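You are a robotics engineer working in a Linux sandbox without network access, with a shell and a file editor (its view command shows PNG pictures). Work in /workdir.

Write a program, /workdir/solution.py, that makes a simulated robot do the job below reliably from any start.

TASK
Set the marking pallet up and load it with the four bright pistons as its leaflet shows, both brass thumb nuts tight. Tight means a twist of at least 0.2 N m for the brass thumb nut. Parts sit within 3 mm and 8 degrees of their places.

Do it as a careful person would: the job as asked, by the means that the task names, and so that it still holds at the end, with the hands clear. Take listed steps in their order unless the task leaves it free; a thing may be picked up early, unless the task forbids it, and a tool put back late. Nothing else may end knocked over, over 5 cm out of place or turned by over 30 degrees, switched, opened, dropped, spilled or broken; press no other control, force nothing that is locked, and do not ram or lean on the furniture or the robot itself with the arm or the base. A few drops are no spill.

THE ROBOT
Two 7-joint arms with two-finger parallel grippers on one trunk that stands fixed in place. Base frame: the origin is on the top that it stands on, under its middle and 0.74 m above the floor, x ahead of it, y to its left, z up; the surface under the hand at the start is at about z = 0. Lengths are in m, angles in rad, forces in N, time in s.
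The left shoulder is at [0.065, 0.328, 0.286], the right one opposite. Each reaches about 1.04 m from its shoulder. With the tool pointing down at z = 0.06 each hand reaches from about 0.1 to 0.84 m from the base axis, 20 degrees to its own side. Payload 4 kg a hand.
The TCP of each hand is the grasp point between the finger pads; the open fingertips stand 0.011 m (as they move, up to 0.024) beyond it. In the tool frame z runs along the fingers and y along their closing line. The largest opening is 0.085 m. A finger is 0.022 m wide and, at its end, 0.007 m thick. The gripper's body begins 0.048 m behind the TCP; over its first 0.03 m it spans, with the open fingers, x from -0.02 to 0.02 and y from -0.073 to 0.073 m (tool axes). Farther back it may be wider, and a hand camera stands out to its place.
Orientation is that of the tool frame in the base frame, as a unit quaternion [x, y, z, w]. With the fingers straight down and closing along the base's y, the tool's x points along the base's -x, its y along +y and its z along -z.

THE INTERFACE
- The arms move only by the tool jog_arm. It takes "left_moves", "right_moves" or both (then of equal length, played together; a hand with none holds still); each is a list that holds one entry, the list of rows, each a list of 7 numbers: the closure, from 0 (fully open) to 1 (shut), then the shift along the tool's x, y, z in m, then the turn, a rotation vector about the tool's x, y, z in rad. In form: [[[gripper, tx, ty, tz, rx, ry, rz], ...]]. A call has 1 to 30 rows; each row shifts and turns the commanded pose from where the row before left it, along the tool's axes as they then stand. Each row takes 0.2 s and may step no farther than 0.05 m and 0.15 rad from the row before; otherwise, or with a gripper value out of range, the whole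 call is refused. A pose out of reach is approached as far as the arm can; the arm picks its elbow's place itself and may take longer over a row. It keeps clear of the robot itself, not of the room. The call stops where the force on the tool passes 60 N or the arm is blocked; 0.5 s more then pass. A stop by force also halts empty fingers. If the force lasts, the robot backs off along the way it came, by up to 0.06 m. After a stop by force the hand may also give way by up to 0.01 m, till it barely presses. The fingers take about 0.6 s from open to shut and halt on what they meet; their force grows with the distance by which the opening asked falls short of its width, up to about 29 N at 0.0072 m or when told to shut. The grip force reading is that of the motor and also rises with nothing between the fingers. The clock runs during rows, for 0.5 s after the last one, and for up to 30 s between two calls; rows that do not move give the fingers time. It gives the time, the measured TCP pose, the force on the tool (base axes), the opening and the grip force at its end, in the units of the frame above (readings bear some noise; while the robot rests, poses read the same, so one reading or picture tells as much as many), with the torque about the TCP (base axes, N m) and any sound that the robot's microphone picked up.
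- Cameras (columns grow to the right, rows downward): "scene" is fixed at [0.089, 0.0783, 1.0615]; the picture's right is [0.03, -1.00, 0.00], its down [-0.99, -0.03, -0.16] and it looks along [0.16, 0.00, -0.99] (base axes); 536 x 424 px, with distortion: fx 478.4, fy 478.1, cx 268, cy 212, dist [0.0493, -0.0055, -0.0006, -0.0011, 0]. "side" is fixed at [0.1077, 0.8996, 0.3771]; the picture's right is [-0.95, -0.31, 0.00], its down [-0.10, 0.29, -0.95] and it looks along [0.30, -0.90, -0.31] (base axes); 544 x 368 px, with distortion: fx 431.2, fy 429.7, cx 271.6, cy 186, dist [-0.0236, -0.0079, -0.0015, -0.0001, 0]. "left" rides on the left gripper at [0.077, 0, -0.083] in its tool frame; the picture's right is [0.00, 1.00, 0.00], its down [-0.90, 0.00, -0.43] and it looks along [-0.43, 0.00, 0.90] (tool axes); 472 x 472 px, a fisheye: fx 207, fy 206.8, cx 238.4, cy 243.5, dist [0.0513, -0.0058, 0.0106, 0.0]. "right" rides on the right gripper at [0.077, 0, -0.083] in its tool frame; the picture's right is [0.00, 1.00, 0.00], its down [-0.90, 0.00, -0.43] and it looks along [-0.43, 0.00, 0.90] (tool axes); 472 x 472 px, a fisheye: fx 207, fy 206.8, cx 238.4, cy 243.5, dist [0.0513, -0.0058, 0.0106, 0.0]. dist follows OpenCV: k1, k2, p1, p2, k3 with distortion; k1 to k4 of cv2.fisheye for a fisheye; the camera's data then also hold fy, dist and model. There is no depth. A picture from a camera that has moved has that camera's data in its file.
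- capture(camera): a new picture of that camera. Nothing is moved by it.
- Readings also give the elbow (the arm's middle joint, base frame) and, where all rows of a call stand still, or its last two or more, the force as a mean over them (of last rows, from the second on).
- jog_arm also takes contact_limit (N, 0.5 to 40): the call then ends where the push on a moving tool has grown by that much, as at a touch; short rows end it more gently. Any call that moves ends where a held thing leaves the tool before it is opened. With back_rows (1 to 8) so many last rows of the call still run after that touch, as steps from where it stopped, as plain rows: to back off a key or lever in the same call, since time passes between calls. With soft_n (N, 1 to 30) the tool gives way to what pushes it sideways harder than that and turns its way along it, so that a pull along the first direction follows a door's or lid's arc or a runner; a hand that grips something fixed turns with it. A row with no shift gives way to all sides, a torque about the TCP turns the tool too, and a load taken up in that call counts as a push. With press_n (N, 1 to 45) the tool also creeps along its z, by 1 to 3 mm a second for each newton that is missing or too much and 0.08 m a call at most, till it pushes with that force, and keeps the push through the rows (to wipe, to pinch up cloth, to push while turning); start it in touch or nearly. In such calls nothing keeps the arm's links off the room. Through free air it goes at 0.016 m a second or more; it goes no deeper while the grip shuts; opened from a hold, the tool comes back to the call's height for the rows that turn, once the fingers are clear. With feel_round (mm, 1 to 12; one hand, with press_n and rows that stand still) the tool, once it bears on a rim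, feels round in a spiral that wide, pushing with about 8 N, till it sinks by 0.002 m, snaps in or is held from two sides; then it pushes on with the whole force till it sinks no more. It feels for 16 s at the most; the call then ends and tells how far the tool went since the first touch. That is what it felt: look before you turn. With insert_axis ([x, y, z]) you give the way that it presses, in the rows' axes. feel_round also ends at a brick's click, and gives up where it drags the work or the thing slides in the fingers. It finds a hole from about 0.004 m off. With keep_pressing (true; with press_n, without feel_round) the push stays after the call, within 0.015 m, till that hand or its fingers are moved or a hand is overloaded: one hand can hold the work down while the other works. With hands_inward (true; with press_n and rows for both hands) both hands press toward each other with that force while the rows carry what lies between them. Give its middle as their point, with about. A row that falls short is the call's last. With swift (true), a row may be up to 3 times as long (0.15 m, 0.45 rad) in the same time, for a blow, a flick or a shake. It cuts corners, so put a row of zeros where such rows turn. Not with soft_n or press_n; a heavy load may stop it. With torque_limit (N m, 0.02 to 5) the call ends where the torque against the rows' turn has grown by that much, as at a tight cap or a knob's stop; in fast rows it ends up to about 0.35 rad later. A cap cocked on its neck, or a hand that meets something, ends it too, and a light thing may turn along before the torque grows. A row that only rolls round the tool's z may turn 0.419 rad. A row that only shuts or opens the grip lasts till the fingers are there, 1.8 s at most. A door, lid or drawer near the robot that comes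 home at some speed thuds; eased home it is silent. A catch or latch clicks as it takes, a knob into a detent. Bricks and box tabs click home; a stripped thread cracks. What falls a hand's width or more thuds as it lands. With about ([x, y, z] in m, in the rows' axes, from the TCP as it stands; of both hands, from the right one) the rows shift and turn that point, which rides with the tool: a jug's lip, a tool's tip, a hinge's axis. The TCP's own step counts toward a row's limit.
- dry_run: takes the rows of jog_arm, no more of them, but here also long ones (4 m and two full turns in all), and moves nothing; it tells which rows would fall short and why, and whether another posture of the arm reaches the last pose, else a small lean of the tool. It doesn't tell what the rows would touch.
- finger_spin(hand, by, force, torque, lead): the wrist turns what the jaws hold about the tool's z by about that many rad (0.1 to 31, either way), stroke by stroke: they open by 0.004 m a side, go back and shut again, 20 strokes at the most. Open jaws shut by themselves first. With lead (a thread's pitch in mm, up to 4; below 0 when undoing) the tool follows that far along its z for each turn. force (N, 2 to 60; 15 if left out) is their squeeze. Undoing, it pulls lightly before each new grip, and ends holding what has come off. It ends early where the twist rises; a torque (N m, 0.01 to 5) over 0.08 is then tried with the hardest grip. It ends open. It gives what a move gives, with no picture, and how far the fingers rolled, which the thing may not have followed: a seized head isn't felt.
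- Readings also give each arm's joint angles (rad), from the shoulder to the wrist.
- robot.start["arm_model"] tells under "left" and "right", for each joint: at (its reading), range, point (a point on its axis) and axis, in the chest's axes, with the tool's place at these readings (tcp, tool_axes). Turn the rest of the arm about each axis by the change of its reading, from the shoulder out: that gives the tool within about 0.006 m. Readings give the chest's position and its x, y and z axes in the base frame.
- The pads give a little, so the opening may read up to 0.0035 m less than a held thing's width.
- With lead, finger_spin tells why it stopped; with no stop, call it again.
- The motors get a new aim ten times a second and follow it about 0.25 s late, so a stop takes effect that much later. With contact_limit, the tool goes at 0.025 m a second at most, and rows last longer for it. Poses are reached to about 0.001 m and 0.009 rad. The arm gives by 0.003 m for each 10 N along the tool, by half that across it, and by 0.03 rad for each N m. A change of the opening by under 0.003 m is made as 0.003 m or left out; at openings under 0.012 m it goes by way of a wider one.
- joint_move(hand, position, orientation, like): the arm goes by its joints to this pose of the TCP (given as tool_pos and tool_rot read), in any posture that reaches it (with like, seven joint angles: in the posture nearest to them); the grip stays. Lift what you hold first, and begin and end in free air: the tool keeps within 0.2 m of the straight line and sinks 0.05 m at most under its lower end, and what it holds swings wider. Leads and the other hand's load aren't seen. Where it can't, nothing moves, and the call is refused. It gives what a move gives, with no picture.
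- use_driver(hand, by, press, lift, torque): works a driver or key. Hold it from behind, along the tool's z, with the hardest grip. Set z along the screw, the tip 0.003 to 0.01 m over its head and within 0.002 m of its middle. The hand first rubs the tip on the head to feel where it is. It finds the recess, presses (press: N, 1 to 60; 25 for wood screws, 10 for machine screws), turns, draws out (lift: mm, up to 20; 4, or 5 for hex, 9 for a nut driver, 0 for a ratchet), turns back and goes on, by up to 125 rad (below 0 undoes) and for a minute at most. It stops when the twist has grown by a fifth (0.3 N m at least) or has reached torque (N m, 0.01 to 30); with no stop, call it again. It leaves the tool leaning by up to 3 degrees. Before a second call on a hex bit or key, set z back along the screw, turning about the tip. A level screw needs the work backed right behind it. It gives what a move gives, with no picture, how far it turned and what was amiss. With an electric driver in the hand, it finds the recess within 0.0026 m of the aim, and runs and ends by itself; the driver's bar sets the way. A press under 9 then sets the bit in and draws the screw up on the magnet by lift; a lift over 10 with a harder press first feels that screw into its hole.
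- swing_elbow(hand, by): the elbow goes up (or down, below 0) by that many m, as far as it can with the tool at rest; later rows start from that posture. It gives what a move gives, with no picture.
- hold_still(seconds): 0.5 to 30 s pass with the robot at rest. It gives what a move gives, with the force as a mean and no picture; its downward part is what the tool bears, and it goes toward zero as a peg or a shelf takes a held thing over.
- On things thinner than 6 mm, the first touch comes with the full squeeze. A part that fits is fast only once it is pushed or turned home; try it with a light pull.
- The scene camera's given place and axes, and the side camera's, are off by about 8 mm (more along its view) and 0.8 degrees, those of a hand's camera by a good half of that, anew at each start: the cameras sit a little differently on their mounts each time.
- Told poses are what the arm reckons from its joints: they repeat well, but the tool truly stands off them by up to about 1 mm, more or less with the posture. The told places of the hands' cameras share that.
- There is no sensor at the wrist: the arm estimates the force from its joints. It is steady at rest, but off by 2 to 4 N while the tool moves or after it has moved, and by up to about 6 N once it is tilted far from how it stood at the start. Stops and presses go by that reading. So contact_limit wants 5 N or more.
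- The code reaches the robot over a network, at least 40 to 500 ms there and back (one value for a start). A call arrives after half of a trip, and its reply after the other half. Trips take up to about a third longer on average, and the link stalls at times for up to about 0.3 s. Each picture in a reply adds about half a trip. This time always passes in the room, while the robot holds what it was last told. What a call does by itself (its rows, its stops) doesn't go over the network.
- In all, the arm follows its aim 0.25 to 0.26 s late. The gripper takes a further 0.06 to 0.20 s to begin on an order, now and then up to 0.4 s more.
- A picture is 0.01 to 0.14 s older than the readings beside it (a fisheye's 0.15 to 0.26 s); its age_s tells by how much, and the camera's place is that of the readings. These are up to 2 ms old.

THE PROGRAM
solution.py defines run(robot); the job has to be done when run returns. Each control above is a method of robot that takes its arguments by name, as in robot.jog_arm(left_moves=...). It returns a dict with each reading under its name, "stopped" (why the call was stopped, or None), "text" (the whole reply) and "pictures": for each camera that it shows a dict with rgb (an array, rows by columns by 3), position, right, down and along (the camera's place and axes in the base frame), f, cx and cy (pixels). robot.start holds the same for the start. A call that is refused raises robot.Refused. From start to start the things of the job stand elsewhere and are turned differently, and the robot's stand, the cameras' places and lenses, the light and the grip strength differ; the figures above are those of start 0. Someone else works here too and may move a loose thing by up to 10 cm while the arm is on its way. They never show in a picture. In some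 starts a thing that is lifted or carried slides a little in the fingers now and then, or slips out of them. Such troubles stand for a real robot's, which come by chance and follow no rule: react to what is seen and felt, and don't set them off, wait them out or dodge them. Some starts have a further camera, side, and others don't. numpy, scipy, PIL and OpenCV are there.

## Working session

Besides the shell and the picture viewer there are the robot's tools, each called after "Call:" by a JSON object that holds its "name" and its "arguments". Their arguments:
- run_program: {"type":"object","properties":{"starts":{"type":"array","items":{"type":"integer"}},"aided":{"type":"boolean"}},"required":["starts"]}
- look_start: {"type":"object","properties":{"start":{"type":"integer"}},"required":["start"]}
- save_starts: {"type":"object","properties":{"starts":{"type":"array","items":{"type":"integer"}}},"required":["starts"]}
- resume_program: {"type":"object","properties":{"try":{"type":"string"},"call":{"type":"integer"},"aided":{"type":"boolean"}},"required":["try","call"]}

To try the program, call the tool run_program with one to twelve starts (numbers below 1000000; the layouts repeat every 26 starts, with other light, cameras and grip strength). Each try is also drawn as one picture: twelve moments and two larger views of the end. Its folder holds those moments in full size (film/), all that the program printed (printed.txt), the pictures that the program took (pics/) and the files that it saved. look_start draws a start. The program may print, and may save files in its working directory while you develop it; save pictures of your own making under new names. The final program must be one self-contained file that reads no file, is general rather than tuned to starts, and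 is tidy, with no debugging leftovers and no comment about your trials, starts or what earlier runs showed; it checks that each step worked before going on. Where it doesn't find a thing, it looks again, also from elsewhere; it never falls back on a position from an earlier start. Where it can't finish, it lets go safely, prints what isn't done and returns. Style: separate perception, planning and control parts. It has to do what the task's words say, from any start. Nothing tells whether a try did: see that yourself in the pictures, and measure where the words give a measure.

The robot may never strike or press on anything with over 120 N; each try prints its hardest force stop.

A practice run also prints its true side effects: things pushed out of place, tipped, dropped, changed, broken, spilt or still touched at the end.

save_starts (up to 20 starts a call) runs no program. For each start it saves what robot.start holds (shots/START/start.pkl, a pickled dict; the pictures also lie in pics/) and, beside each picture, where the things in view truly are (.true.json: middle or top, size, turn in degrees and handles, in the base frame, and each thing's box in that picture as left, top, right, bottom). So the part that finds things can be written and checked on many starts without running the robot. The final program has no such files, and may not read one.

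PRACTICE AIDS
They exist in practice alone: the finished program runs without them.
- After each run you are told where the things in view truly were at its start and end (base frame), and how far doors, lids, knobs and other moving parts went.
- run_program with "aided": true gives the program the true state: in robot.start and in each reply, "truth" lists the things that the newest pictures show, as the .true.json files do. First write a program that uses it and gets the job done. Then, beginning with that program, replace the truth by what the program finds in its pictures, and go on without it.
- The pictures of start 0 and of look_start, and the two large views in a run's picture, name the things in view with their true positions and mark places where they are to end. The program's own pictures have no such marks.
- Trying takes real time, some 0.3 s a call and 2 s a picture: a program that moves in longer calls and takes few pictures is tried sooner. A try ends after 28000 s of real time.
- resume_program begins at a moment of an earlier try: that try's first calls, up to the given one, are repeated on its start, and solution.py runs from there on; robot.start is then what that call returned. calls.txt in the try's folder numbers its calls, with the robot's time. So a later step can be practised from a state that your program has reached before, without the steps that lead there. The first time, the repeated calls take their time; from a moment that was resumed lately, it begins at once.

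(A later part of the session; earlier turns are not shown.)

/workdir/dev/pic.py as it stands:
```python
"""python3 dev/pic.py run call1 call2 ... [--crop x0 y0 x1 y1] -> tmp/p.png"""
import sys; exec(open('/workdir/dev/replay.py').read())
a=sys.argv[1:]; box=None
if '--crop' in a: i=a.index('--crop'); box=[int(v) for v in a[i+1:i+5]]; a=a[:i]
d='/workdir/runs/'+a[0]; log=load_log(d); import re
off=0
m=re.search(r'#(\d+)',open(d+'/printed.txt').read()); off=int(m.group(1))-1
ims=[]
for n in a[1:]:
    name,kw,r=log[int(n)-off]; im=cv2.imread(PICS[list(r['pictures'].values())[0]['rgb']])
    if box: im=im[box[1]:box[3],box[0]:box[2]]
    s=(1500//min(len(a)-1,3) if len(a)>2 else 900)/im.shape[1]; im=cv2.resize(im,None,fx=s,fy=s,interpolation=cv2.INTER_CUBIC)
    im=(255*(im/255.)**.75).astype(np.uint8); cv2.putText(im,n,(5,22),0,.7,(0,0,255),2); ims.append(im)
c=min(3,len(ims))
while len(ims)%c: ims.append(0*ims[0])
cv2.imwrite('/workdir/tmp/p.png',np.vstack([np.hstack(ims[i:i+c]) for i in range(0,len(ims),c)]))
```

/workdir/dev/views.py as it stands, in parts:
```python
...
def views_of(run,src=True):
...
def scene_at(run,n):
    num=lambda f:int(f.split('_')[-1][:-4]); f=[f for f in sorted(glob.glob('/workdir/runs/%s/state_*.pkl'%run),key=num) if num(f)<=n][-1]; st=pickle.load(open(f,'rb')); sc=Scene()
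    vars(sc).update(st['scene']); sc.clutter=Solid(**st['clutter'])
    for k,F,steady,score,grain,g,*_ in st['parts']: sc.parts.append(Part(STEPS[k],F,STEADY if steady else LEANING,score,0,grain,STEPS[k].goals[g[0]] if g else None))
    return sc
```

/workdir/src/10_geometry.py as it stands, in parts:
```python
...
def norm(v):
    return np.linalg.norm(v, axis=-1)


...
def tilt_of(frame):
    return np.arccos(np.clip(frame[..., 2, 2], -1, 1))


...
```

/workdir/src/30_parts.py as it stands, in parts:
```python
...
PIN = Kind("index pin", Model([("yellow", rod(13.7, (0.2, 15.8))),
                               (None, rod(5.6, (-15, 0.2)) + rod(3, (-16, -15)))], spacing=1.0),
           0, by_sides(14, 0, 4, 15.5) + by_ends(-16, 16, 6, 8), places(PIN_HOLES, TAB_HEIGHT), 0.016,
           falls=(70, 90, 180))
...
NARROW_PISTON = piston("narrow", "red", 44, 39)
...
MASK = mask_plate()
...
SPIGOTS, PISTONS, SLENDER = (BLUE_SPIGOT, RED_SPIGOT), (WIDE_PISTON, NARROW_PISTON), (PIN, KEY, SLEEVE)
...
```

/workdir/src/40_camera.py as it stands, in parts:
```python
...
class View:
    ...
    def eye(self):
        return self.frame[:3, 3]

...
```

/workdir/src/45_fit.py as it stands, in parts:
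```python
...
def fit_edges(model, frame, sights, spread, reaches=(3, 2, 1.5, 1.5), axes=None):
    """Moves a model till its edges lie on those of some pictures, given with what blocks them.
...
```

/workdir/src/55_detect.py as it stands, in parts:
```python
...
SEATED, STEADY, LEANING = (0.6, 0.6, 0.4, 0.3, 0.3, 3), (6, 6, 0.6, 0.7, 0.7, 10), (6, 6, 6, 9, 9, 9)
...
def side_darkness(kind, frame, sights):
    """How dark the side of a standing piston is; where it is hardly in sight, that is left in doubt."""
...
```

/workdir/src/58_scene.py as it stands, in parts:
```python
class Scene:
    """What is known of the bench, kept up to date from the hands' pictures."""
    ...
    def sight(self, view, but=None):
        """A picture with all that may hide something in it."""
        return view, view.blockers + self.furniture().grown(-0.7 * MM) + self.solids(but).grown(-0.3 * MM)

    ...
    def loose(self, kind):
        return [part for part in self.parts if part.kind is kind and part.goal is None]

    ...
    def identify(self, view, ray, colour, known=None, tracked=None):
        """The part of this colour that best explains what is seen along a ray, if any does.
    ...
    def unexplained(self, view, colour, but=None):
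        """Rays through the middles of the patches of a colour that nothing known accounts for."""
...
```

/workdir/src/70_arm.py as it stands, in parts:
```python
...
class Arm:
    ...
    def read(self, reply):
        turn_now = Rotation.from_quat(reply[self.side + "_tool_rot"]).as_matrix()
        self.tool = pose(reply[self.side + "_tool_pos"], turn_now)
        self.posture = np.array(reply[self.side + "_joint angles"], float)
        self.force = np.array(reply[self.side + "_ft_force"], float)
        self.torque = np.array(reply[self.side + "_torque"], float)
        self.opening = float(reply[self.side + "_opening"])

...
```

```bash
cd /workdir && grep -n "== DROP narrow" -A32 runs/035_start90/printed.txt | cut -c1-140; grep -n "capture" runs/035_start86/printed.txt | tail -12 | cut -c1-30 | tr '\n' ' '; grep -n "red spigot (236.5" -B12 -A8 runs/035_start86/printed.txt | cut -c1-140 | head -40
```

```text
1019:== DROP narrow piston (248.1 153.0 109.7) yaw 9.0 tilt 3.1
1020-  #678 l jog_a  [245.2 151.2 153.2] e[ 0.3 -0.3  0.3] F[ 0.4 -1.5 -1.7] op 50.1 t 2039 heard: thud
1021-  #679 l jog_a  [245.1 151.2 153.2] e[ 0.2 -0.3  0.3] F[ 0.4 -1.4 -1.6] op 0.0 t 2040 
1022-the narrow piston slipped out of the fingers
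1023-== STATE 679 narrow piston
1024-== INSPECT
1025-  #680 l joint  [384.1 207.4 154. ] e F[ 0.1 -1.3 -0.7] op 0.0 t 2056 
1026-  #681 l jog_a  [384.  207.4 153.8] e[ 0.3 -0.4 -0.5] F[ 0.  -1.3 -0.7] op 85.2 t 2058 
1027-  #682 capture
1028-  #683 l joint  [406.7 379.4 154.2] e F[ 0.9 -0.4 -0.6] op 85.2 t 2075 
1029-  #684 l jog_a  [406.7 379.4 154.1] e[ 0.4 -0.4 -0.2] F[ 0.9 -0.5 -0.6] op 85.2 t 2076 
1030-  #685 capture
1031-     pallet sup 0.85 n 585 d [ 0.2 -0.2  0.2] r [ 0.  0. -0.]
1032-     pallet sup 0.86 n 584 d [-0.5  0.2 -0.5] r [ 0.1 -0.   0. ]
1033-     + narrow piston (385.1 118.4 24.7) yaw 97.4 tilt 90.0 sc 0.52 gr 1.71 S bore 0.0
1034-  #686 l joint  [299.9 205.8 137.3] e F[-0.6 -0.1  0.2] op 85.2 t 2095 
1035-  #687 l jog_a  [300.  205.8 137.4] e[0.5 0.2 0.4] F[-0.6 -0.1  0.2] op 85.2 t 2096 
1036-  #688 capture
1037-     - narrow piston (385.1 118.4 24.7) yaw 97.4 tilt 90.0 sc 0.52 gr 1.71 S bore 0.0
1038-     update 3.6 s
1039-  #689 l joint  [226.4  77.8 187.9] e F[ 0.  -1.2 -0.8] op 85.2 t 2102 
1040-  #690 l jog_a  [226.7  78.1 187.6] e[ 0.  -0.4  0.6] F[ 0.  -1.1 -0.7] op 85.2 t 2103 
1041-  #691 capture
1042-     update 3.1 s
1043-  #692 l joint  [290.6 253.  187.2] e F[ 0.7 -0.5  0.2] op 85.2 t 2118 
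1044-  #693 l jog_a  [290.6 253.  187.2] e[0.6 0.  0.2] F[ 0.7 -0.5  0.3] op 85.2 t 2119 
1045-  #694 capture
1046-  #695 l joint  [126.5 188.8 160.8] e F[ 0.9 -0.2 -0.3] op 85.2 t 2135 
1047-  #696 l jog_a  [126.5 188.8 160.8] e[0.2 0.2 0.1] F[ 1.  -0.1 -0.3] op 85.2 t 2136 
1048-  #697 capture
1049-     + narrow piston (-102.4 440.3 21.7) yaw -90.5 tilt 90.0 sc 0.62 gr 1.78 S bore 0.0
1050-     + spacer sleeve (219.2 220.8 24.2) yaw -151.6 tilt 45.0 sc 0.53 gr 1.22 S
1051-  #698 l joint  [412.    6.4 186.7] e F[ 0.8 -0.1 -1. ] op 85.2 t 2146 
1147:  #927 capture 1151:  #931 capture 1154:  #934 capture 1157:  #937 capture 1160:  #940 capture 1163:  #943 capture 1167:  #947 capture 1170:  #950 capture 1173:  #953 capture 1176:  #956 capture 1179:  #959 capture 1185:  #965 capture 1033-     - red spigot (240.1 -157.3 21.5) yaw 41.7 tilt 25.1 sc 0.64 gr 1.46 L
1034-  #831 l joint  [ 187.7 -142.3  138.9] e F[-0.1  2.6 -0.5] op 85.2 t 2383 
1035-  #832 l jog_a  [ 187.6 -142.2  139.1] e[-0.2  0.4 -0.2] F[-0.1  2.7 -0.5] op 85.2 t 2384 
1036-  #833 capture
1037-     focus red spigot (266.3 -166.9 45.5) yaw -69.1 tilt 27.3 sc 0.54 gr 0.94 L d [-5.2 -5.5  1.3] r [  10.2  -82.7 -156.6]
1038-  #834 l joint  [345.7 -69.1 186.5] e F[-0.3  1.1 -0.8] op 85.2 t 2388 
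1039-  #835 l jog_a  [345.3 -69.4 186.2] e[-0.3  0.5 -0.8] F[-0.4  0.9 -0.9] op 85.2 t 2390 
1040-  #836 capture
1041-     + red spigot (282.2 -154.7 51.7) yaw 122.2 tilt 92.0 sc 0.62 gr 1.35 L
1042-  #837 l joint  [196.8 -40.  187.3] e F[-0.6  0.7 -0.7] op 85.2 t 2401 
1043-  #838 l jog_a  [196.9 -40.  187.3] e[-0.1 -0.   0.3] F[-0.6  0.7 -0.7] op 85.2 t 2402 
1044-  #839 capture
1045:     + red spigot (236.5 -146.7 54.1) yaw 62.4 tilt 18.8 sc 0.69 gr 1.45 L
1046-  #840 l joint  [515.5  30.6 186.6] e F[-0.5  0.9 -0.3] op 85.2 t 2411 
1047-  #841 l jog_a  [515.4  30.4 186.7] e[-0.2  0.5 -0.3] F[-0.6  0.9 -0.3] op 85.2 t 2412 
1048-  #842 capture
1049-  #843 l joint  [132.3 100.1 160.6] e F[-0.4  1.9 -0.9] op 85.2 t 2421 
1050-  #844 l jog_a  [132.3 100.1 160.5] e[-0.5  0.1 -0.2] F[-0.4  1.9 -0.7] op 85.2 t 2422 
1051-  #845 capture
1052-  #846 l joint  [241.8 183.6 186.8] e F[ 0.4  1.5 -1.1] op 85.2 t 2435 
1053-  #847 l jog_a  [241.9 183.6 187. ] e[ 0.4  0.3 -0. ] F[ 0.5  1.4 -0.9] op 85.2 t 2436 
--
1078-  #872 capture
1079-  #873 l joint  [265.7 373.3 133.3] e F[ 0.2 -0.8 -0.5] op 85.2 t 2543 
1080-  #874 l joint  [134.3 228.4 123.4] e F[ 0.   0.4 -1.1] op 85.2 t 2551 
1081-  #875 l jog_a  [134.3 228.4 123.4] e[-0.4 -0.1 -0. ] F[ 0.   0.4 -1.1] op 85.2 t 2552 
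1082-  #876 capture
1083-  #877 l joint  [543.7 429.1 197.7] e F[-1.   0.8 -0.3] op 85.2 t 2558 
1084-  #878 l joint  [587.4 629.5 160.6] e F[-1.3  1.6  0.4] op 85.2 t 2561 
1085-  #879 l jog_a  [587.4 629.6 160.7] e[ 0.2 -0.4  0. ] F[-1.4  1.6  0.5] op 85.2 t 2562 
1086-  #880 capture
1087-  #881 l joint  [415.2 635.1 187.4] e F[-1.3  1.  -0.1] op 85.2 t 2570 
1088-  #882 l jog_a  [415.2 635.1 187.4] e[ 0.8 -0.5  0.4] F[-1.3  1.1 -0.1] op 85.2 t 2571 
1089-  #883 capture
1090:== PICK red spigot (236.5 -146.7 54.1) yaw 62.4 tilt 18.8 sc 0.69 gr 1.45 L left cost 2.0 pitch 15 grip 0 goal 0.7s
1091-  #884 l joint  [524.6 210.1 177. ] e F[-0.9  1.1  0. ] op 85.2 t 2576 
1092-  #885 l joint  [ 228.3 -130.4  168.7] e F[-0.3  1.6  0. ] op 85.2 t 2581 
1093-  #886 l jog_a  [ 228.6 -130.4  168.8] e[ 0.5 -0.3  0.5] F[-0.3  1.7  0.1] op 26.8 t 2582 
1094-  #887 capture
1095:     - red spigot (236.5 -146.7 54.1) yaw 62.4 tilt 18.8 sc 0.69 gr 1.45 L
```

```bash
cd /workdir && python3 dev/pic.py 035_start90 682 688 691 694 697 685 2>&1 | tail -3; cp tmp/p.png tmp/p1.png; python3 dev/pic.py 035_start86 833 887 2>&1 | tail -3; cp tmp/p.png tmp/p2.png;  python3 dev/pic.py 035_start87 545 550 2>&1 | tail -3; python3 -c "
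import cv2,numpy as np
a=cv2.imread('tmp/p2.png');b=cv2.imread('tmp/p.png');cv2.imwrite('tmp/p2.png',cv2.resize(np.vstack([a,b]),None,fx=.75,fy=.75))"
```

```text
(no output)
```

View /workdir/tmp/p1.png

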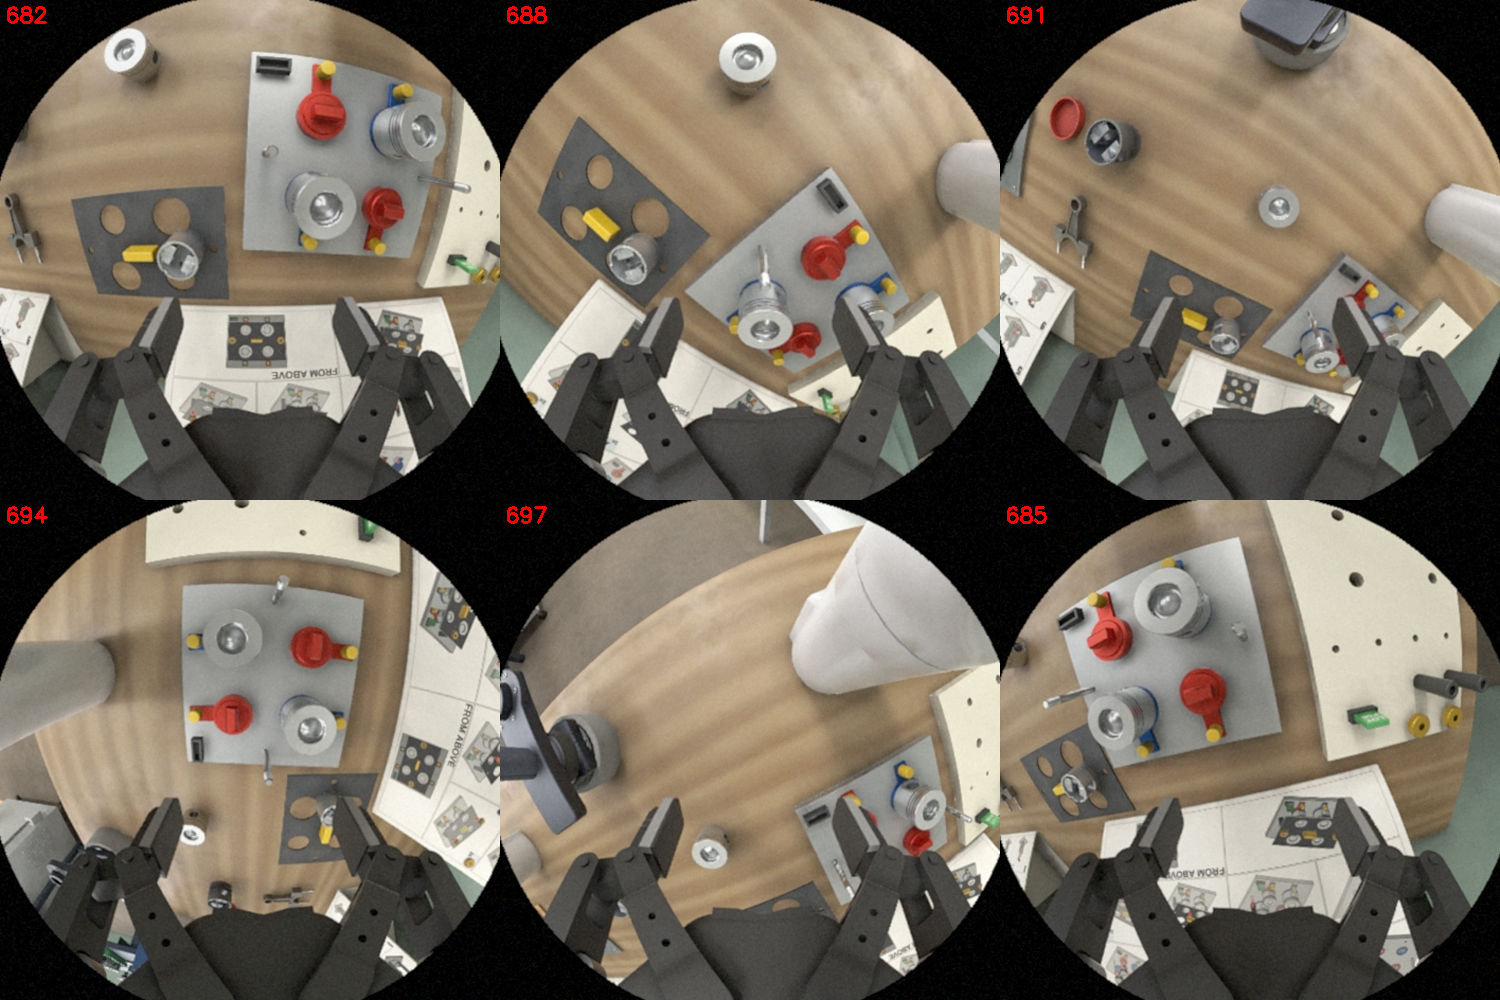

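View /workdir/tmp/p2.png

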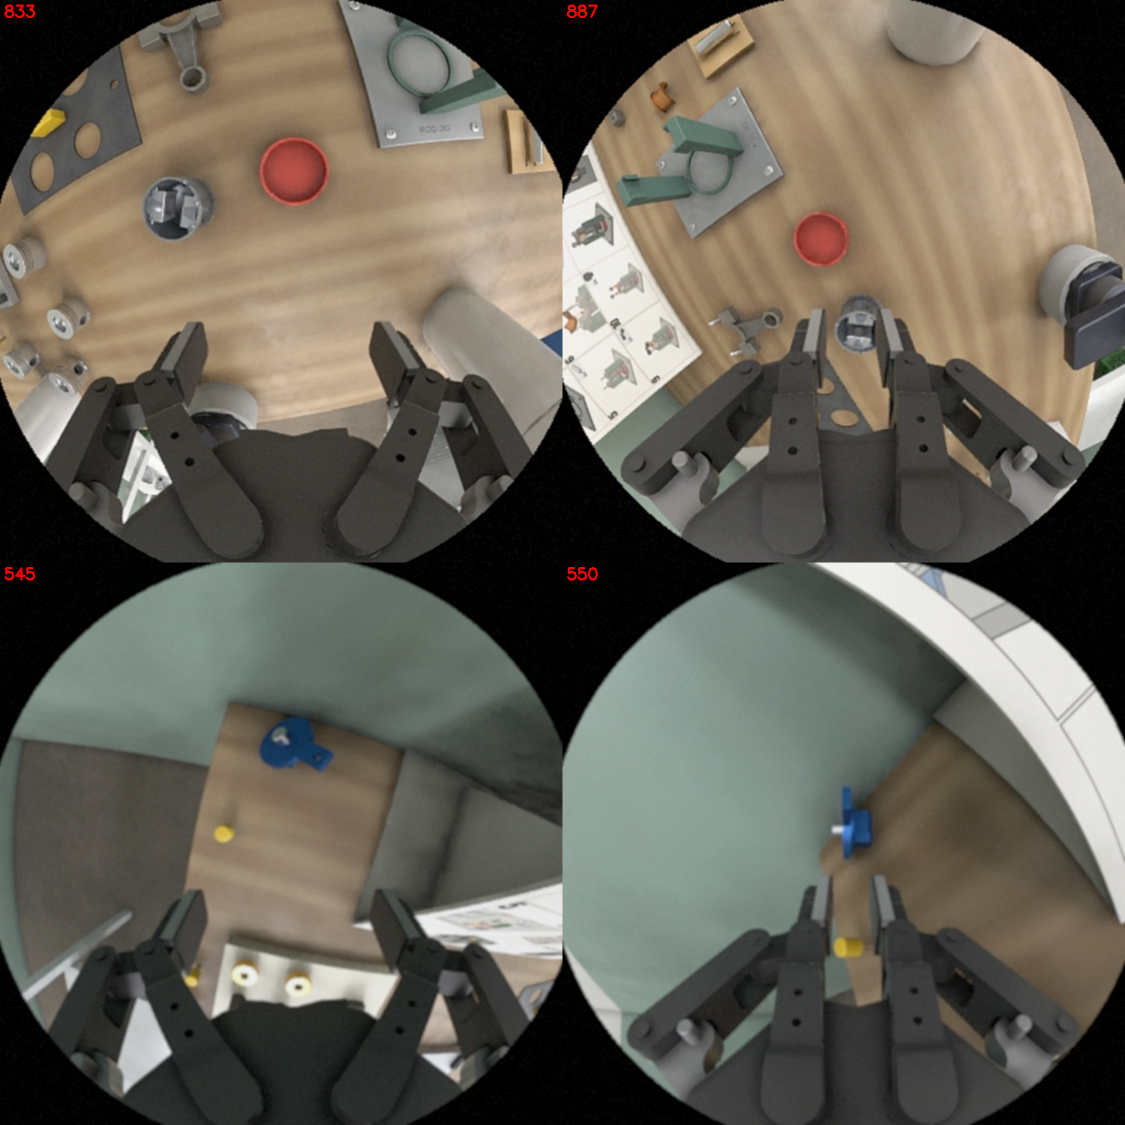

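```bash
cd /workdir && cat src/40_camera.py | sed -n 1,75p; cat > tmp/t4.py <<'E'
exec(open('/workdir/dev/views.py').read())
V=views_of('035_start90'); sc=scene_at('035_start90',679); sc.upset={PIN,NARROW_PISTON}
m=sc.loose(MASK)[0]; print(m.frame[:3,3])
_r=Scene.refine
def rf(s,part,view,known=None):
    r=_r(s,part,view,known); sg=[s.sight(view,known)]
    if r.kind in PISTONS and tilt_of(r.frame)>3: print('   ',r.kind.name,(r.frame[:3,3]*1e3).round(1),r.frame[:3,2].round(2),'S' if r.spread is STEADY else 'L','sc %.2f n %d'%(r.score,r.edges),'sup %.2f'%fit_edges(r.model,r.frame,sg,STEADY,()).support,'dark %.2f'%side_darkness(r.kind,r.frame,sg))
    return r
Scene.refine=rf
for n in (682,688,691):
    v=V[n]
    for ray in sc.unexplained(v,'silver'):
        pt=v.eye+ray*(.04-v.eye[2])/ray[2]
        if norm(pt[:2]-m.frame[:2,3])<.12:
            print(n,'ray',pt); p=sc.identify(v,ray,'silver'); print('  ->',p and (p.frame[:3,3],p.frame[:3,2],p.score))
E
python3 tmp/t4.py 2>&1 | grep -v "^==" 
```

```text
# ======================================================================================
# Perception: cameras and colours
# ======================================================================================


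BRIGHT = ("red", "blue", "yellow", "green")
LAYERS = BRIGHT + ("grey", "silver", "shade", "slate", "dark", "wood", "paper")
EDGE_NOISE, KEPT = 0.5, 10


def ramp(value, low, high):
    return np.clip((value - low) / (high - low), 0, 1)


@functools.lru_cache(maxsize=None)
def image_circle(shape, centre):
    rows, columns = np.indices(shape)
    return (np.hypot(columns - centre[0], rows - centre[1]) <= min(shape) / 2 + 3).astype(np.float32)


class View:
    """One picture with its camera's place and lens; what is worked out from it is kept only for a while."""

    def __init__(self, picture, blockers):
        self.blockers, self.trust = blockers, 0.2
        self.bytes = np.array(picture["rgb"], np.uint8)
        left, _, right = np.linalg.svd(
            np.array([picture["right"], picture["down"], picture["along"]], float).T)
        self.told = pose(picture["position"], left @ right)
        self.frame = self.told
        self.focal = np.array([picture["f"], picture.get("fy", picture["f"])], float)
        self.centre = np.array([picture["cx"], picture["cy"]], float)
        self.dist = np.zeros(5)
        self.dist[:len(picture.get("dist", []))] = picture.get("dist", [])
        self.fisheye = picture.get("model") == "fisheye"
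        shape = self.bytes.shape[:2]
        self.valid = image_circle(shape, tuple(self.centre)) if self.fisheye else np.ones(shape, np.float32)

    @property
    def eye(self):
        return self.frame[:3, 3]

    def lens(self, local):
        """Pixels of points that are given in the camera's axes."""
        x, y, z = np.moveaxis(local, -1, 0)
        k = self.dist
        if self.fisheye:
            radius = np.hypot(x, y) + 1e-12
            angle = np.arctan2(radius, z)
            t = angle * angle
            scale = angle * (1 + t * (k[0] + t * (k[1] + t * (k[2] + t * k[3])))) / radius
            a, b = x * scale, y * scale
        else:
            z = np.maximum(z, 1e-3)
            x, y = np.clip(x / z, -1.5, 1.5), np.clip(y / z, -1.5, 1.5)
            t = x * x + y * y
            scale = 1 + t * (k[0] + t * (k[1] + t * k[4]))
            a = x * scale + 2 * k[2] * x * y + k[3] * (t + 2 * x * x)
            b = y * scale + k[2] * (t + 2 * y * y) + 2 * k[3] * x * y
        return np.stack([a, b], axis=-1) * self.focal + self.centre

    def project(self, points):
        return self.lens((np.asarray(points, float) - self.eye) @ self.frame[:3, :3])

    def rays(self, pixels):
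        seen = (np.asarray(pixels, float) - self.centre) / self.focal
        guess = seen.copy()
        for _ in range(12):
            if self.fisheye:
                angle = norm(guess)[..., None]
                local = np.concatenate([unit(guess) * np.sin(angle), np.cos(angle)], axis=-1)
            else:
                local = unit(np.concatenate([guess, np.ones_like(guess[..., :1])], axis=-1))
            guess = guess + 0.7 * (seen - (self.lens(local) - self.centre) / self.focal)
        return local @ self.frame[:3, :3].T
[ 0.408  0.073 -0.   ]
682 ray [0.402 0.129 0.04 ]
    narrow piston [403.1 129.4  41.9] [ 0. -0. -1.] S sc 0.00 n 256 sup 0.66 dark 0.76
    narrow piston [403.9 128.6  42.8] [ 0.04 -0.03 -1.  ] L sc 0.00 n 250 sup 0.89 dark 0.73
  -> None
688 ray [0.398 0.127 0.04 ]
    narrow piston [402.5 128.3  41.9] [-0. -0. -1.] S sc 0.00 n 254 sup 0.62 dark 0.71
    narrow piston [403.7 128.   42.8] [ 0.04  0.   -1.  ] L sc 0.04 n 246 sup 0.87 dark 0.69
  -> None
691 ray [0.396 0.125 0.04 ]
    narrow piston [402.  127.1  41.9] [ 0. -0. -1.] S sc 0.00 n 247 sup 0.77 dark 0.80
    narrow piston [402.5 127.3  43.2] [ 0.07  0.01 -1.  ] L sc 0.00 n 244 sup 0.88 dark 0.79
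  -> (array([0.426, 0.134, 0.022]), array([-0.952, -0.306,  0.   ]), np.float64(0.5029057447304724))
```

```bash
cd /workdir && cat src/56_ground.py; sed -n 75,138p src/40_camera.py
```

```text
class Ground:
    """Where the bench has been seen bare, where it still was when last seen, and where something unknown stands."""

    PITCH, LEVELS = 0.01, np.array([0.004, 0.025, 0.05, 0.08])

    def __init__(self):
        x, y = np.arange(-0.04, 0.75, self.PITCH), np.arange(-0.6, 1.15, self.PITCH)
        self.cells = np.stack(np.meshgrid(x, y, self.LEVELS, indexing="ij"), axis=-1)
        self.spots = self.cells[:, :, 0] * [1, 1, 0]
        self.bare = np.zeros(self.cells.shape[:3], bool)
        self.filled = np.zeros(self.cells.shape[:3], int)
        self.vacant, self.searched = np.zeros((2,) + self.cells.shape[:2], bool)

    def note(self, view, known):
        """Wood frees all that lies before it; anything else that isn't known may fill it."""
        explained = view.covered_by(known.grown(4 * MM))
        wood = cv2.blur(view.layer("wood"), (3, 3))
        pixels = view.project(self.cells)
        usable = (view.sample(view.unblocked(), pixels) > 0.99) & (view.pixel_size(self.cells) < 2.6 * MM)
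        usable &= unit(view.eye - self.cells)[..., 2] > 0.35
        wooden = usable & (view.sample(wood, pixels) > 0.5)
        strange = usable & (view.sample(np.maximum(wood, explained), pixels) < 0.2)
        self.bare |= wooden
        self.filled += strange
        self.vacant = (self.vacant | wooden[..., 0]) & ~strange[..., 0]
        inner = cv2.erode(view.unblocked(), np.ones((41, 41)), borderValue=0)
        near = usable[..., 1] & (view.pixel_size(self.spots) < 1.9 * MM) & (view.sample(inner, pixels[..., 1, :]) > 0.99)
        near[near] = known.entry(view.eye, self.cells[..., 1, :][near]) > 0.9
        self.searched |= near

    def clutter(self, bench_end, known):
        """Upright blocks round the things that were seen but are none of the known ones."""
        solid = (self.filled > 0) & ~self.bare
        foot = solid[..., 0] & (self.spots[..., 1] < bench_end - 0.03) & (self.spots[..., 0] > 0.02)
        foot[foot] = known.distance(self.cells[..., 0, :][foot]) > 0.02
        foot = ndimage.binary_opening(foot, np.ones((2, 2)))
        heights = np.append(0, self.LEVELS + 0.02)[np.cumprod(solid, axis=-1).sum(axis=-1)] * foot
        blocks = []
        for i, j in np.unique(np.argwhere(foot) // 4, axis=0) * 4:
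            tile = np.s_[i:i + 4, j:j + 4]
            points = self.spots[tile][foot[tile]]
            low, high = points.min(axis=0) - self.PITCH / 2, points.max(axis=0) + self.PITCH / 2
            high[2] = np.percentile(heights[tile][foot[tile]], 75)
            blocks.append(piece((low + high) / 2, (high - low) / 2))
        return joined(blocks)

    def bare_spots(self):
        """The spots amid bare bench, and which of them still were so when last seen."""
        bare, vacant = (ndimage.binary_erosion(cells, iterations=3) for cells in (self.bare[..., 0], self.vacant))
        return self.spots[bare], vacant[bare]

    def next_search(self, wanted, near):
        """The middle of the best patch that is wanted and not yet searched; it then counts as searched."""
        unseen = ndimage.gaussian_filter((wanted & ~self.searched).astype(float), 0.06 / self.PITCH)
        if unseen.max() < 0.05:
            return None
        worth = unseen * np.exp(-norm(self.spots - near) / 0.15) * (unseen >= 0.05)
        spot = self.spots[np.unravel_index(np.argmax(worth), worth.shape)]
        self.searched |= norm(self.spots - spot) < 0.08
        return spot
        return local @ self.frame[:3, :3].T

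    def on_level(self, pixels, height):
        """Where the rays of these pixels meet a level plane."""
        rays = self.rays(pixels)
        return self.eye + rays * ((height - self.eye[2]) / np.minimum(rays[..., 2:], -1e-3))

    def pixel_size(self, point):
        return norm(np.asarray(point) - self.eye) / self.focal[0]

    @staticmethod
    def sample(image, pixels, method=cv2.INTER_LINEAR):
        pixels = np.asarray(pixels, np.float32)
        flat = pixels.reshape(-1, 2)
        width = min(len(flat), 4096)
        if not width:
            return np.zeros(pixels.shape[:-1] + image.shape[2:], image.dtype)
        padded = np.resize(flat, (-(-len(flat) // width), width, 2))
        values = cv2.remap(image, padded, None, method, borderMode=cv2.BORDER_CONSTANT)
        values = values.reshape((-1,) + image.shape[2:])[:len(flat)]
        return values.reshape(pixels.shape[:-1] + image.shape[2:])

    def sees(self, points):
        return self.sample(self.valid, self.project(points)) > 0.99

    def covered_by(self, solid):
        """Which pixels show a solid, with a small rim."""
        rows, columns = np.mgrid[1.5:self.valid.shape[0]:4, 1.5:self.valid.shape[1]:4]
        hit = solid.entry(self.eye, self.eye + self.rays(np.stack([columns, rows], axis=-1))) < 2
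        hit = cv2.resize(hit.astype(np.float32), self.valid.shape[::-1])
        return (cv2.dilate(hit, np.ones((5, 5))) > 0.1).astype(np.float32)

    @functools.lru_cache(maxsize=KEPT)
    def unblocked(self):
        """Which pixels show the room and not the robot."""
        return self.valid * (1 - self.covered_by(self.blockers.grown(3 * MM)))

    def layer(self, name):
        return self.layers()[name]

    @functools.lru_cache(maxsize=KEPT)
    def layers(self):
        """How much each pixel looks like each colour; shade and slate only count as differences."""
        rgb = self.bytes.astype(np.float32)
        red, green, blue = np.moveaxis(np.log(cv2.GaussianBlur(rgb, (0, 0), 0.6) + 4), -1, 0)
        warm, gold, light = red - green, green - blue, np.maximum(np.maximum(red, green), blue)
        grey = ramp(np.abs(warm + gold), 0.34, 0.16) * ramp(np.abs(warm), 0.22, 0.1)
        wood = ramp(warm, 0.06, 0.11) * ramp(warm, 0.4, 0.3) * ramp(gold, 0.08, 0.14) * ramp(gold, 0.5, 0.4)
        lit = (wood > 0.9) & (self.valid > 0)
        light -= np.percentile(light[lit], 75) if lit.any() else light.mean()
        return {
            "rgb": rgb,
            "red": ramp(warm, 0.35, 0.75) * ramp(gold - warm, 0.1, -0.1),
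            "blue": ramp(-warm - gold, 0.3, 0.7) * ramp(gold, -0.05, -0.2),
            "yellow": ramp(gold, 0.45, 0.85) * ramp(gold - warm, 0.1, 0.3) * ramp(warm, -0.2, -0.05),
            "green": ramp(np.minimum(-warm, gold), 0.12, 0.32),
            "grey": grey * ramp(light, -0.75, -0.45),
            "silver": grey * ramp(light, -0.52, -0.28),
            "shade": -1.2 * light,
            "slate": 0.6 * grey - light,
            "dark": grey * ramp(light, -0.2, -0.5),
            "wood": wood * ramp(light, -0.75, -0.5),
            "paper": ramp(warm, 0.13, 0.08) * ramp(np.abs(gold), 0.3, 0.22) * ramp(light, -0.1, 0.15),
        }
```

```bash
cd /workdir && ls pics | wc -l; ls tmp/*.png | head -80 | tr '\n' ' '; python3 dev/pic.py 035_start93 371 --crop 60 240 240 420 2>&1 | tail -3; cp tmp/p.png tmp/p1.png; python3 - <<'E'
import cv2,numpy as np
a=cv2.imread('/workdir/start0/pics/000_side.png'); print(a.shape)
b=cv2.imread('/workdir/tmp/p1.png')
cv2.imwrite('/workdir/tmp/p1.png',np.hstack([cv2.resize(b,(736,736)),cv2.resize(a,(1088,736),interpolation=cv2.INTER_CUBIC)]))
E
```

```text
0
tmp/a.png tmp/b.png tmp/leaf00.png tmp/leaf02.png tmp/leaf10.png tmp/leaf12.png tmp/leaf20.png tmp/left.png tmp/m.png tmp/m0.png tmp/m12.png tmp/m18.png tmp/m24.png tmp/m6.png tmp/p.png tmp/p1.png tmp/p2.png tmp/right.png tmp/scene.png tmp/side.png tmp/v.png (368, 544, 3)
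```

View /workdir/tmp/p1.png

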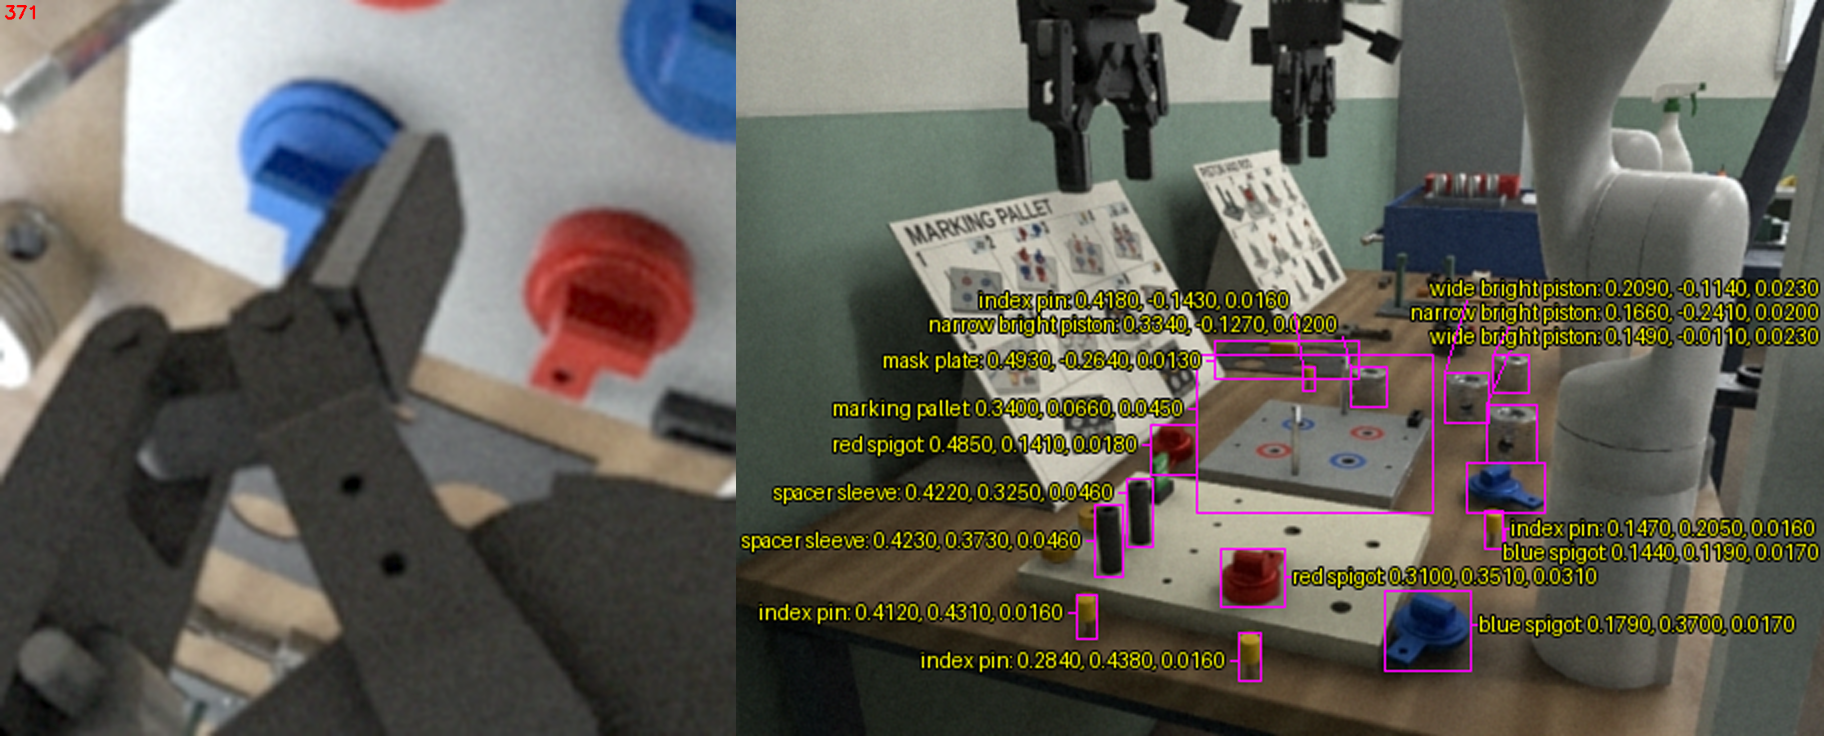

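```bash
cd /workdir && cat src/60_space.py; cat dev/sub.py; cat build.py
```

```text
# ======================================================================================
# Planning: free space, postures and routes
# ======================================================================================

SWIVELS = np.radians([0, -15, 15, -30, 30, -50, 50, -75, 75])
LEVERS = np.array([0.7, 0.7, 0.45, 0.55, 0.25, 0.33, 0.1])
LINK_RADII = np.array([0.066] * 4 + [0.06] * 5 + [0.05] * 2)
RAISED = np.array([0, 0.1, 0, 1.15, 0, 1.75, 0])
ROUTE_MARGIN, SIGHT = 0.014, 0.03


@functools.lru_cache(maxsize=None)
def hand_balls(opening, grain):
    """The hand as balls, from the fingertips back, with the sharp corners that meet things first."""
    hand = hand_solid(opening)
    corners = [(x * PAD_WIDTH / 2, y * (opening / 2 + out), fingertip(opening), 0)
               for x in (-1, 1) for y in (-1, 1) for out in (0, 0.007)]
    corners += [np.array(corner) * MM for corner in (
        (37, 0, -86, 3), (89, 0, -79, 3), *((-53, y, z, 3) for y in (-14, 14) for z in (-84, -119)))]
    body = np.vstack([hand.balls(grain), fittings().balls(0.014), corners])
    return body[np.argsort(-body[:, 2])]


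def travel(a, b):
    """About how far the arm's farthest points go between two postures."""
    return norm((a - b) * LEVERS)


class Space:
    """What one arm has to keep clear of, and the postures and routes that do."""

    def __init__(self, chain, solid):
        self.chain, self.solid = chain, solid

    def hand_room(self, tools, body):
        """The clearance of balls that ride on the tool, for each of its poses."""
        room = np.full(tools.shape[:-2], SIGHT)
        for chunk in np.array_split(body, -(-len(body) // 48)):
            points = apply(tools, chunk[:, :3])
            near = self.solid.around(points, chunk[:, 3].max() + SIGHT)
            room = np.minimum(room, (near.distance(points) - chunk[:, 3]).min(axis=-1))
        return room

    def arm_room(self, q, body):
        """The clearance of the links from the room, and of the hand from the upper arm."""
        shoulder, elbow, wrist, tool = (v[..., None, :] if v.shape[-1] == 3 else v for v in self.chain.joints(q))
        back = apply(tool, [-0.17 * Z])
        points = np.concatenate([a + np.array(shares)[:, None] * (b - a) for a, b, shares in (
            (shoulder, elbow, (0.45, 0.63, 0.82, 1)), (elbow, wrist, (0.2, 0.4, 0.6, 0.8, 1)),
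            (wrist, back, (0.5, 1)))], axis=-2)
        room = (self.solid.around(points, 0.1).distance(points) - LINK_RADII).min(axis=-1)
        hand, upper = apply(tool, body[:, :3]) - shoulder, elbow - shoulder
        share = np.clip(np.sum(hand * upper, axis=-1) / self.chain.upper ** 2, 0, 1)
        own = norm(hand - share[..., None] * upper) - body[:, 3] - LINK_RADII[0]
        return np.minimum(room, own.min(axis=-1))

    def room(self, q, body):
        return np.minimum(self.arm_room(q, body), self.hand_room(self.chain.tool(q), body))

    def postures(self, tools, *onward):
        """For each pose the easiest posture and its cost, and those at poses that follow from it."""
        body = hand_balls(0.04, 0.02)
        found = np.zeros((1 + len(onward), len(tools), 7))
        costs = np.full(len(tools), np.inf)
        reach = norm(tools[:, :3, 3] - self.chain.hand * tools[:, :3, 2] - self.chain.shoulder)
        possible = (reach > 0.235) & (reach < self.chain.upper + self.chain.fore - 0.004)
        for swivel in SWIVELS:
            todo = np.nonzero(possible & (costs > swivel ** 2 + 0.25))[0]
            if not len(todo):
                break
            q, good = self.chain.solve(tools[todo], swivel)
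            chain = [q]
            for goals in onward:
                there, miss = self.chain.refine(q, goals[todo], 4)
                good &= (miss < MM) & (np.abs(there - q).max(axis=-1) < 1.0)
                chain.append(there)
            chain = np.array(chain)
            slack = self.chain.slack(chain).min(axis=0)
            room = self.arm_room(chain, body).min(axis=0)
            cost = (swivel ** 2 + np.sum(ramp(slack, 0.25, 0.0) ** 2, axis=-1)
                    + ramp(chain[..., 3].min(axis=0), 0.6, 0.1) + ramp(room, SIGHT, 0.0))
            better = good & (slack.min(axis=-1) > 0.04) & (room > 0.004) & (cost < costs[todo])
            costs[todo[better]], found[:, todo[better]] = cost[better], chain[:, better]
        return costs, *found

    def route(self, start, goal, body):
        """Postures between which straight moves of the joints are free, or None."""
        ends = np.array([start, goal])
        end_room = self.room(ends, body)

        def is_free(q):
            away = np.stack([travel(q, end) for end in ends], axis=-1)
            return self.room(q, body) > np.minimum(ROUTE_MARGIN, (end_room - 2 * MM + 0.05 * away).min(axis=-1))

        nodes, verdicts = ends, {}
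        for vias in self.detours(ends):
            vias = vias[(self.chain.slack(vias).min(axis=-1) > 0.05) & is_free(vias)]
            nodes = np.vstack([nodes, vias[:40]])
            lengths = travel(nodes[:, None], nodes) + 0.05
            for edge, free in verdicts.items():
                lengths[edge] = lengths[edge[::-1]] = lengths[edge] if free else np.inf
            for _ in range(80):
                reached, previous = dijkstra(lengths, indices=1, return_predecessors=True)
                if np.isinf(reached[0]):
                    break
                path = [0]
                while path[-1] != 1:
                    path.append(int(previous[path[-1]]))
                for edge in zip(path, path[1:]):
                    if edge not in verdicts:
                        a, b = nodes[list(edge)]
                        steps = np.linspace(a, b, 3 + int(np.abs(a - b) @ LEVERS / 0.025))
                        verdicts[edge] = verdicts[edge[::-1]] = is_free(steps).all()
                    if not verdicts[edge]:
                        lengths[edge] = lengths[edge[::-1]] = np.inf
                        break
                else:
                    return nodes[path[1:]]
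        return None

    def detours(self, ends):
        """Ever wilder postures to pass through: the straight way lifted, then drawn in, then any."""
        line = np.linspace(*ends, 5)
        tools = self.chain.tool(line)
        yield np.vstack([self.chain.refine(line, shifted(tools, lift * Z))[0] for lift in (0.03, 0.07, 0.13, 0.22)])
        yield np.vstack([line + share * (RAISED - line) * [0, 1, 1, 1, 1, 1, 0] for share in (0.4, 0.7, 1)])
        chance = np.random.default_rng(0)
        for spread in (0.25, 0.5, 0.8, 1.1):
            yield ends[0] + chance.random((120, 1)) * (ends[1] - ends[0]) + chance.normal(0, spread, (120, 7))
def sub(f,a,b):
    f='/workdir/'+f; s=open(f).read(); assert s.count(a)==1,(f,a,s.count(a)); open(f,'w').write(s.replace(a,b))
def cut(f,a,b,new):
    f='/workdir/'+f; s=open(f).read(); assert s.count(a)==1,(f,a,s.count(a)); i=s.index(a); j=s.index(b,i+1) if b else len(s); open(f,'w').write(s[:i]+new+s[j:])
import glob,sys
def source(): return "\n\n".join(open(f).read() for f in sorted(glob.glob('/workdir/src/*.py')))
if __name__=='__main__':
    s=source(); a=sys.argv[1:]
    if a and a[0]=='dev':
        s+="\nRESUME = %r\n"%(a[1] if len(a)>1 and a[1]!='-' else None)+open('/workdir/dev/hooks.py').read()
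        if len(a)>2: s+=open(a[2]).read()
    compile(s,'solution.py','exec'); open('/workdir/solution.py','w').write(s); print(len(s.split('\n')),'lines')
```

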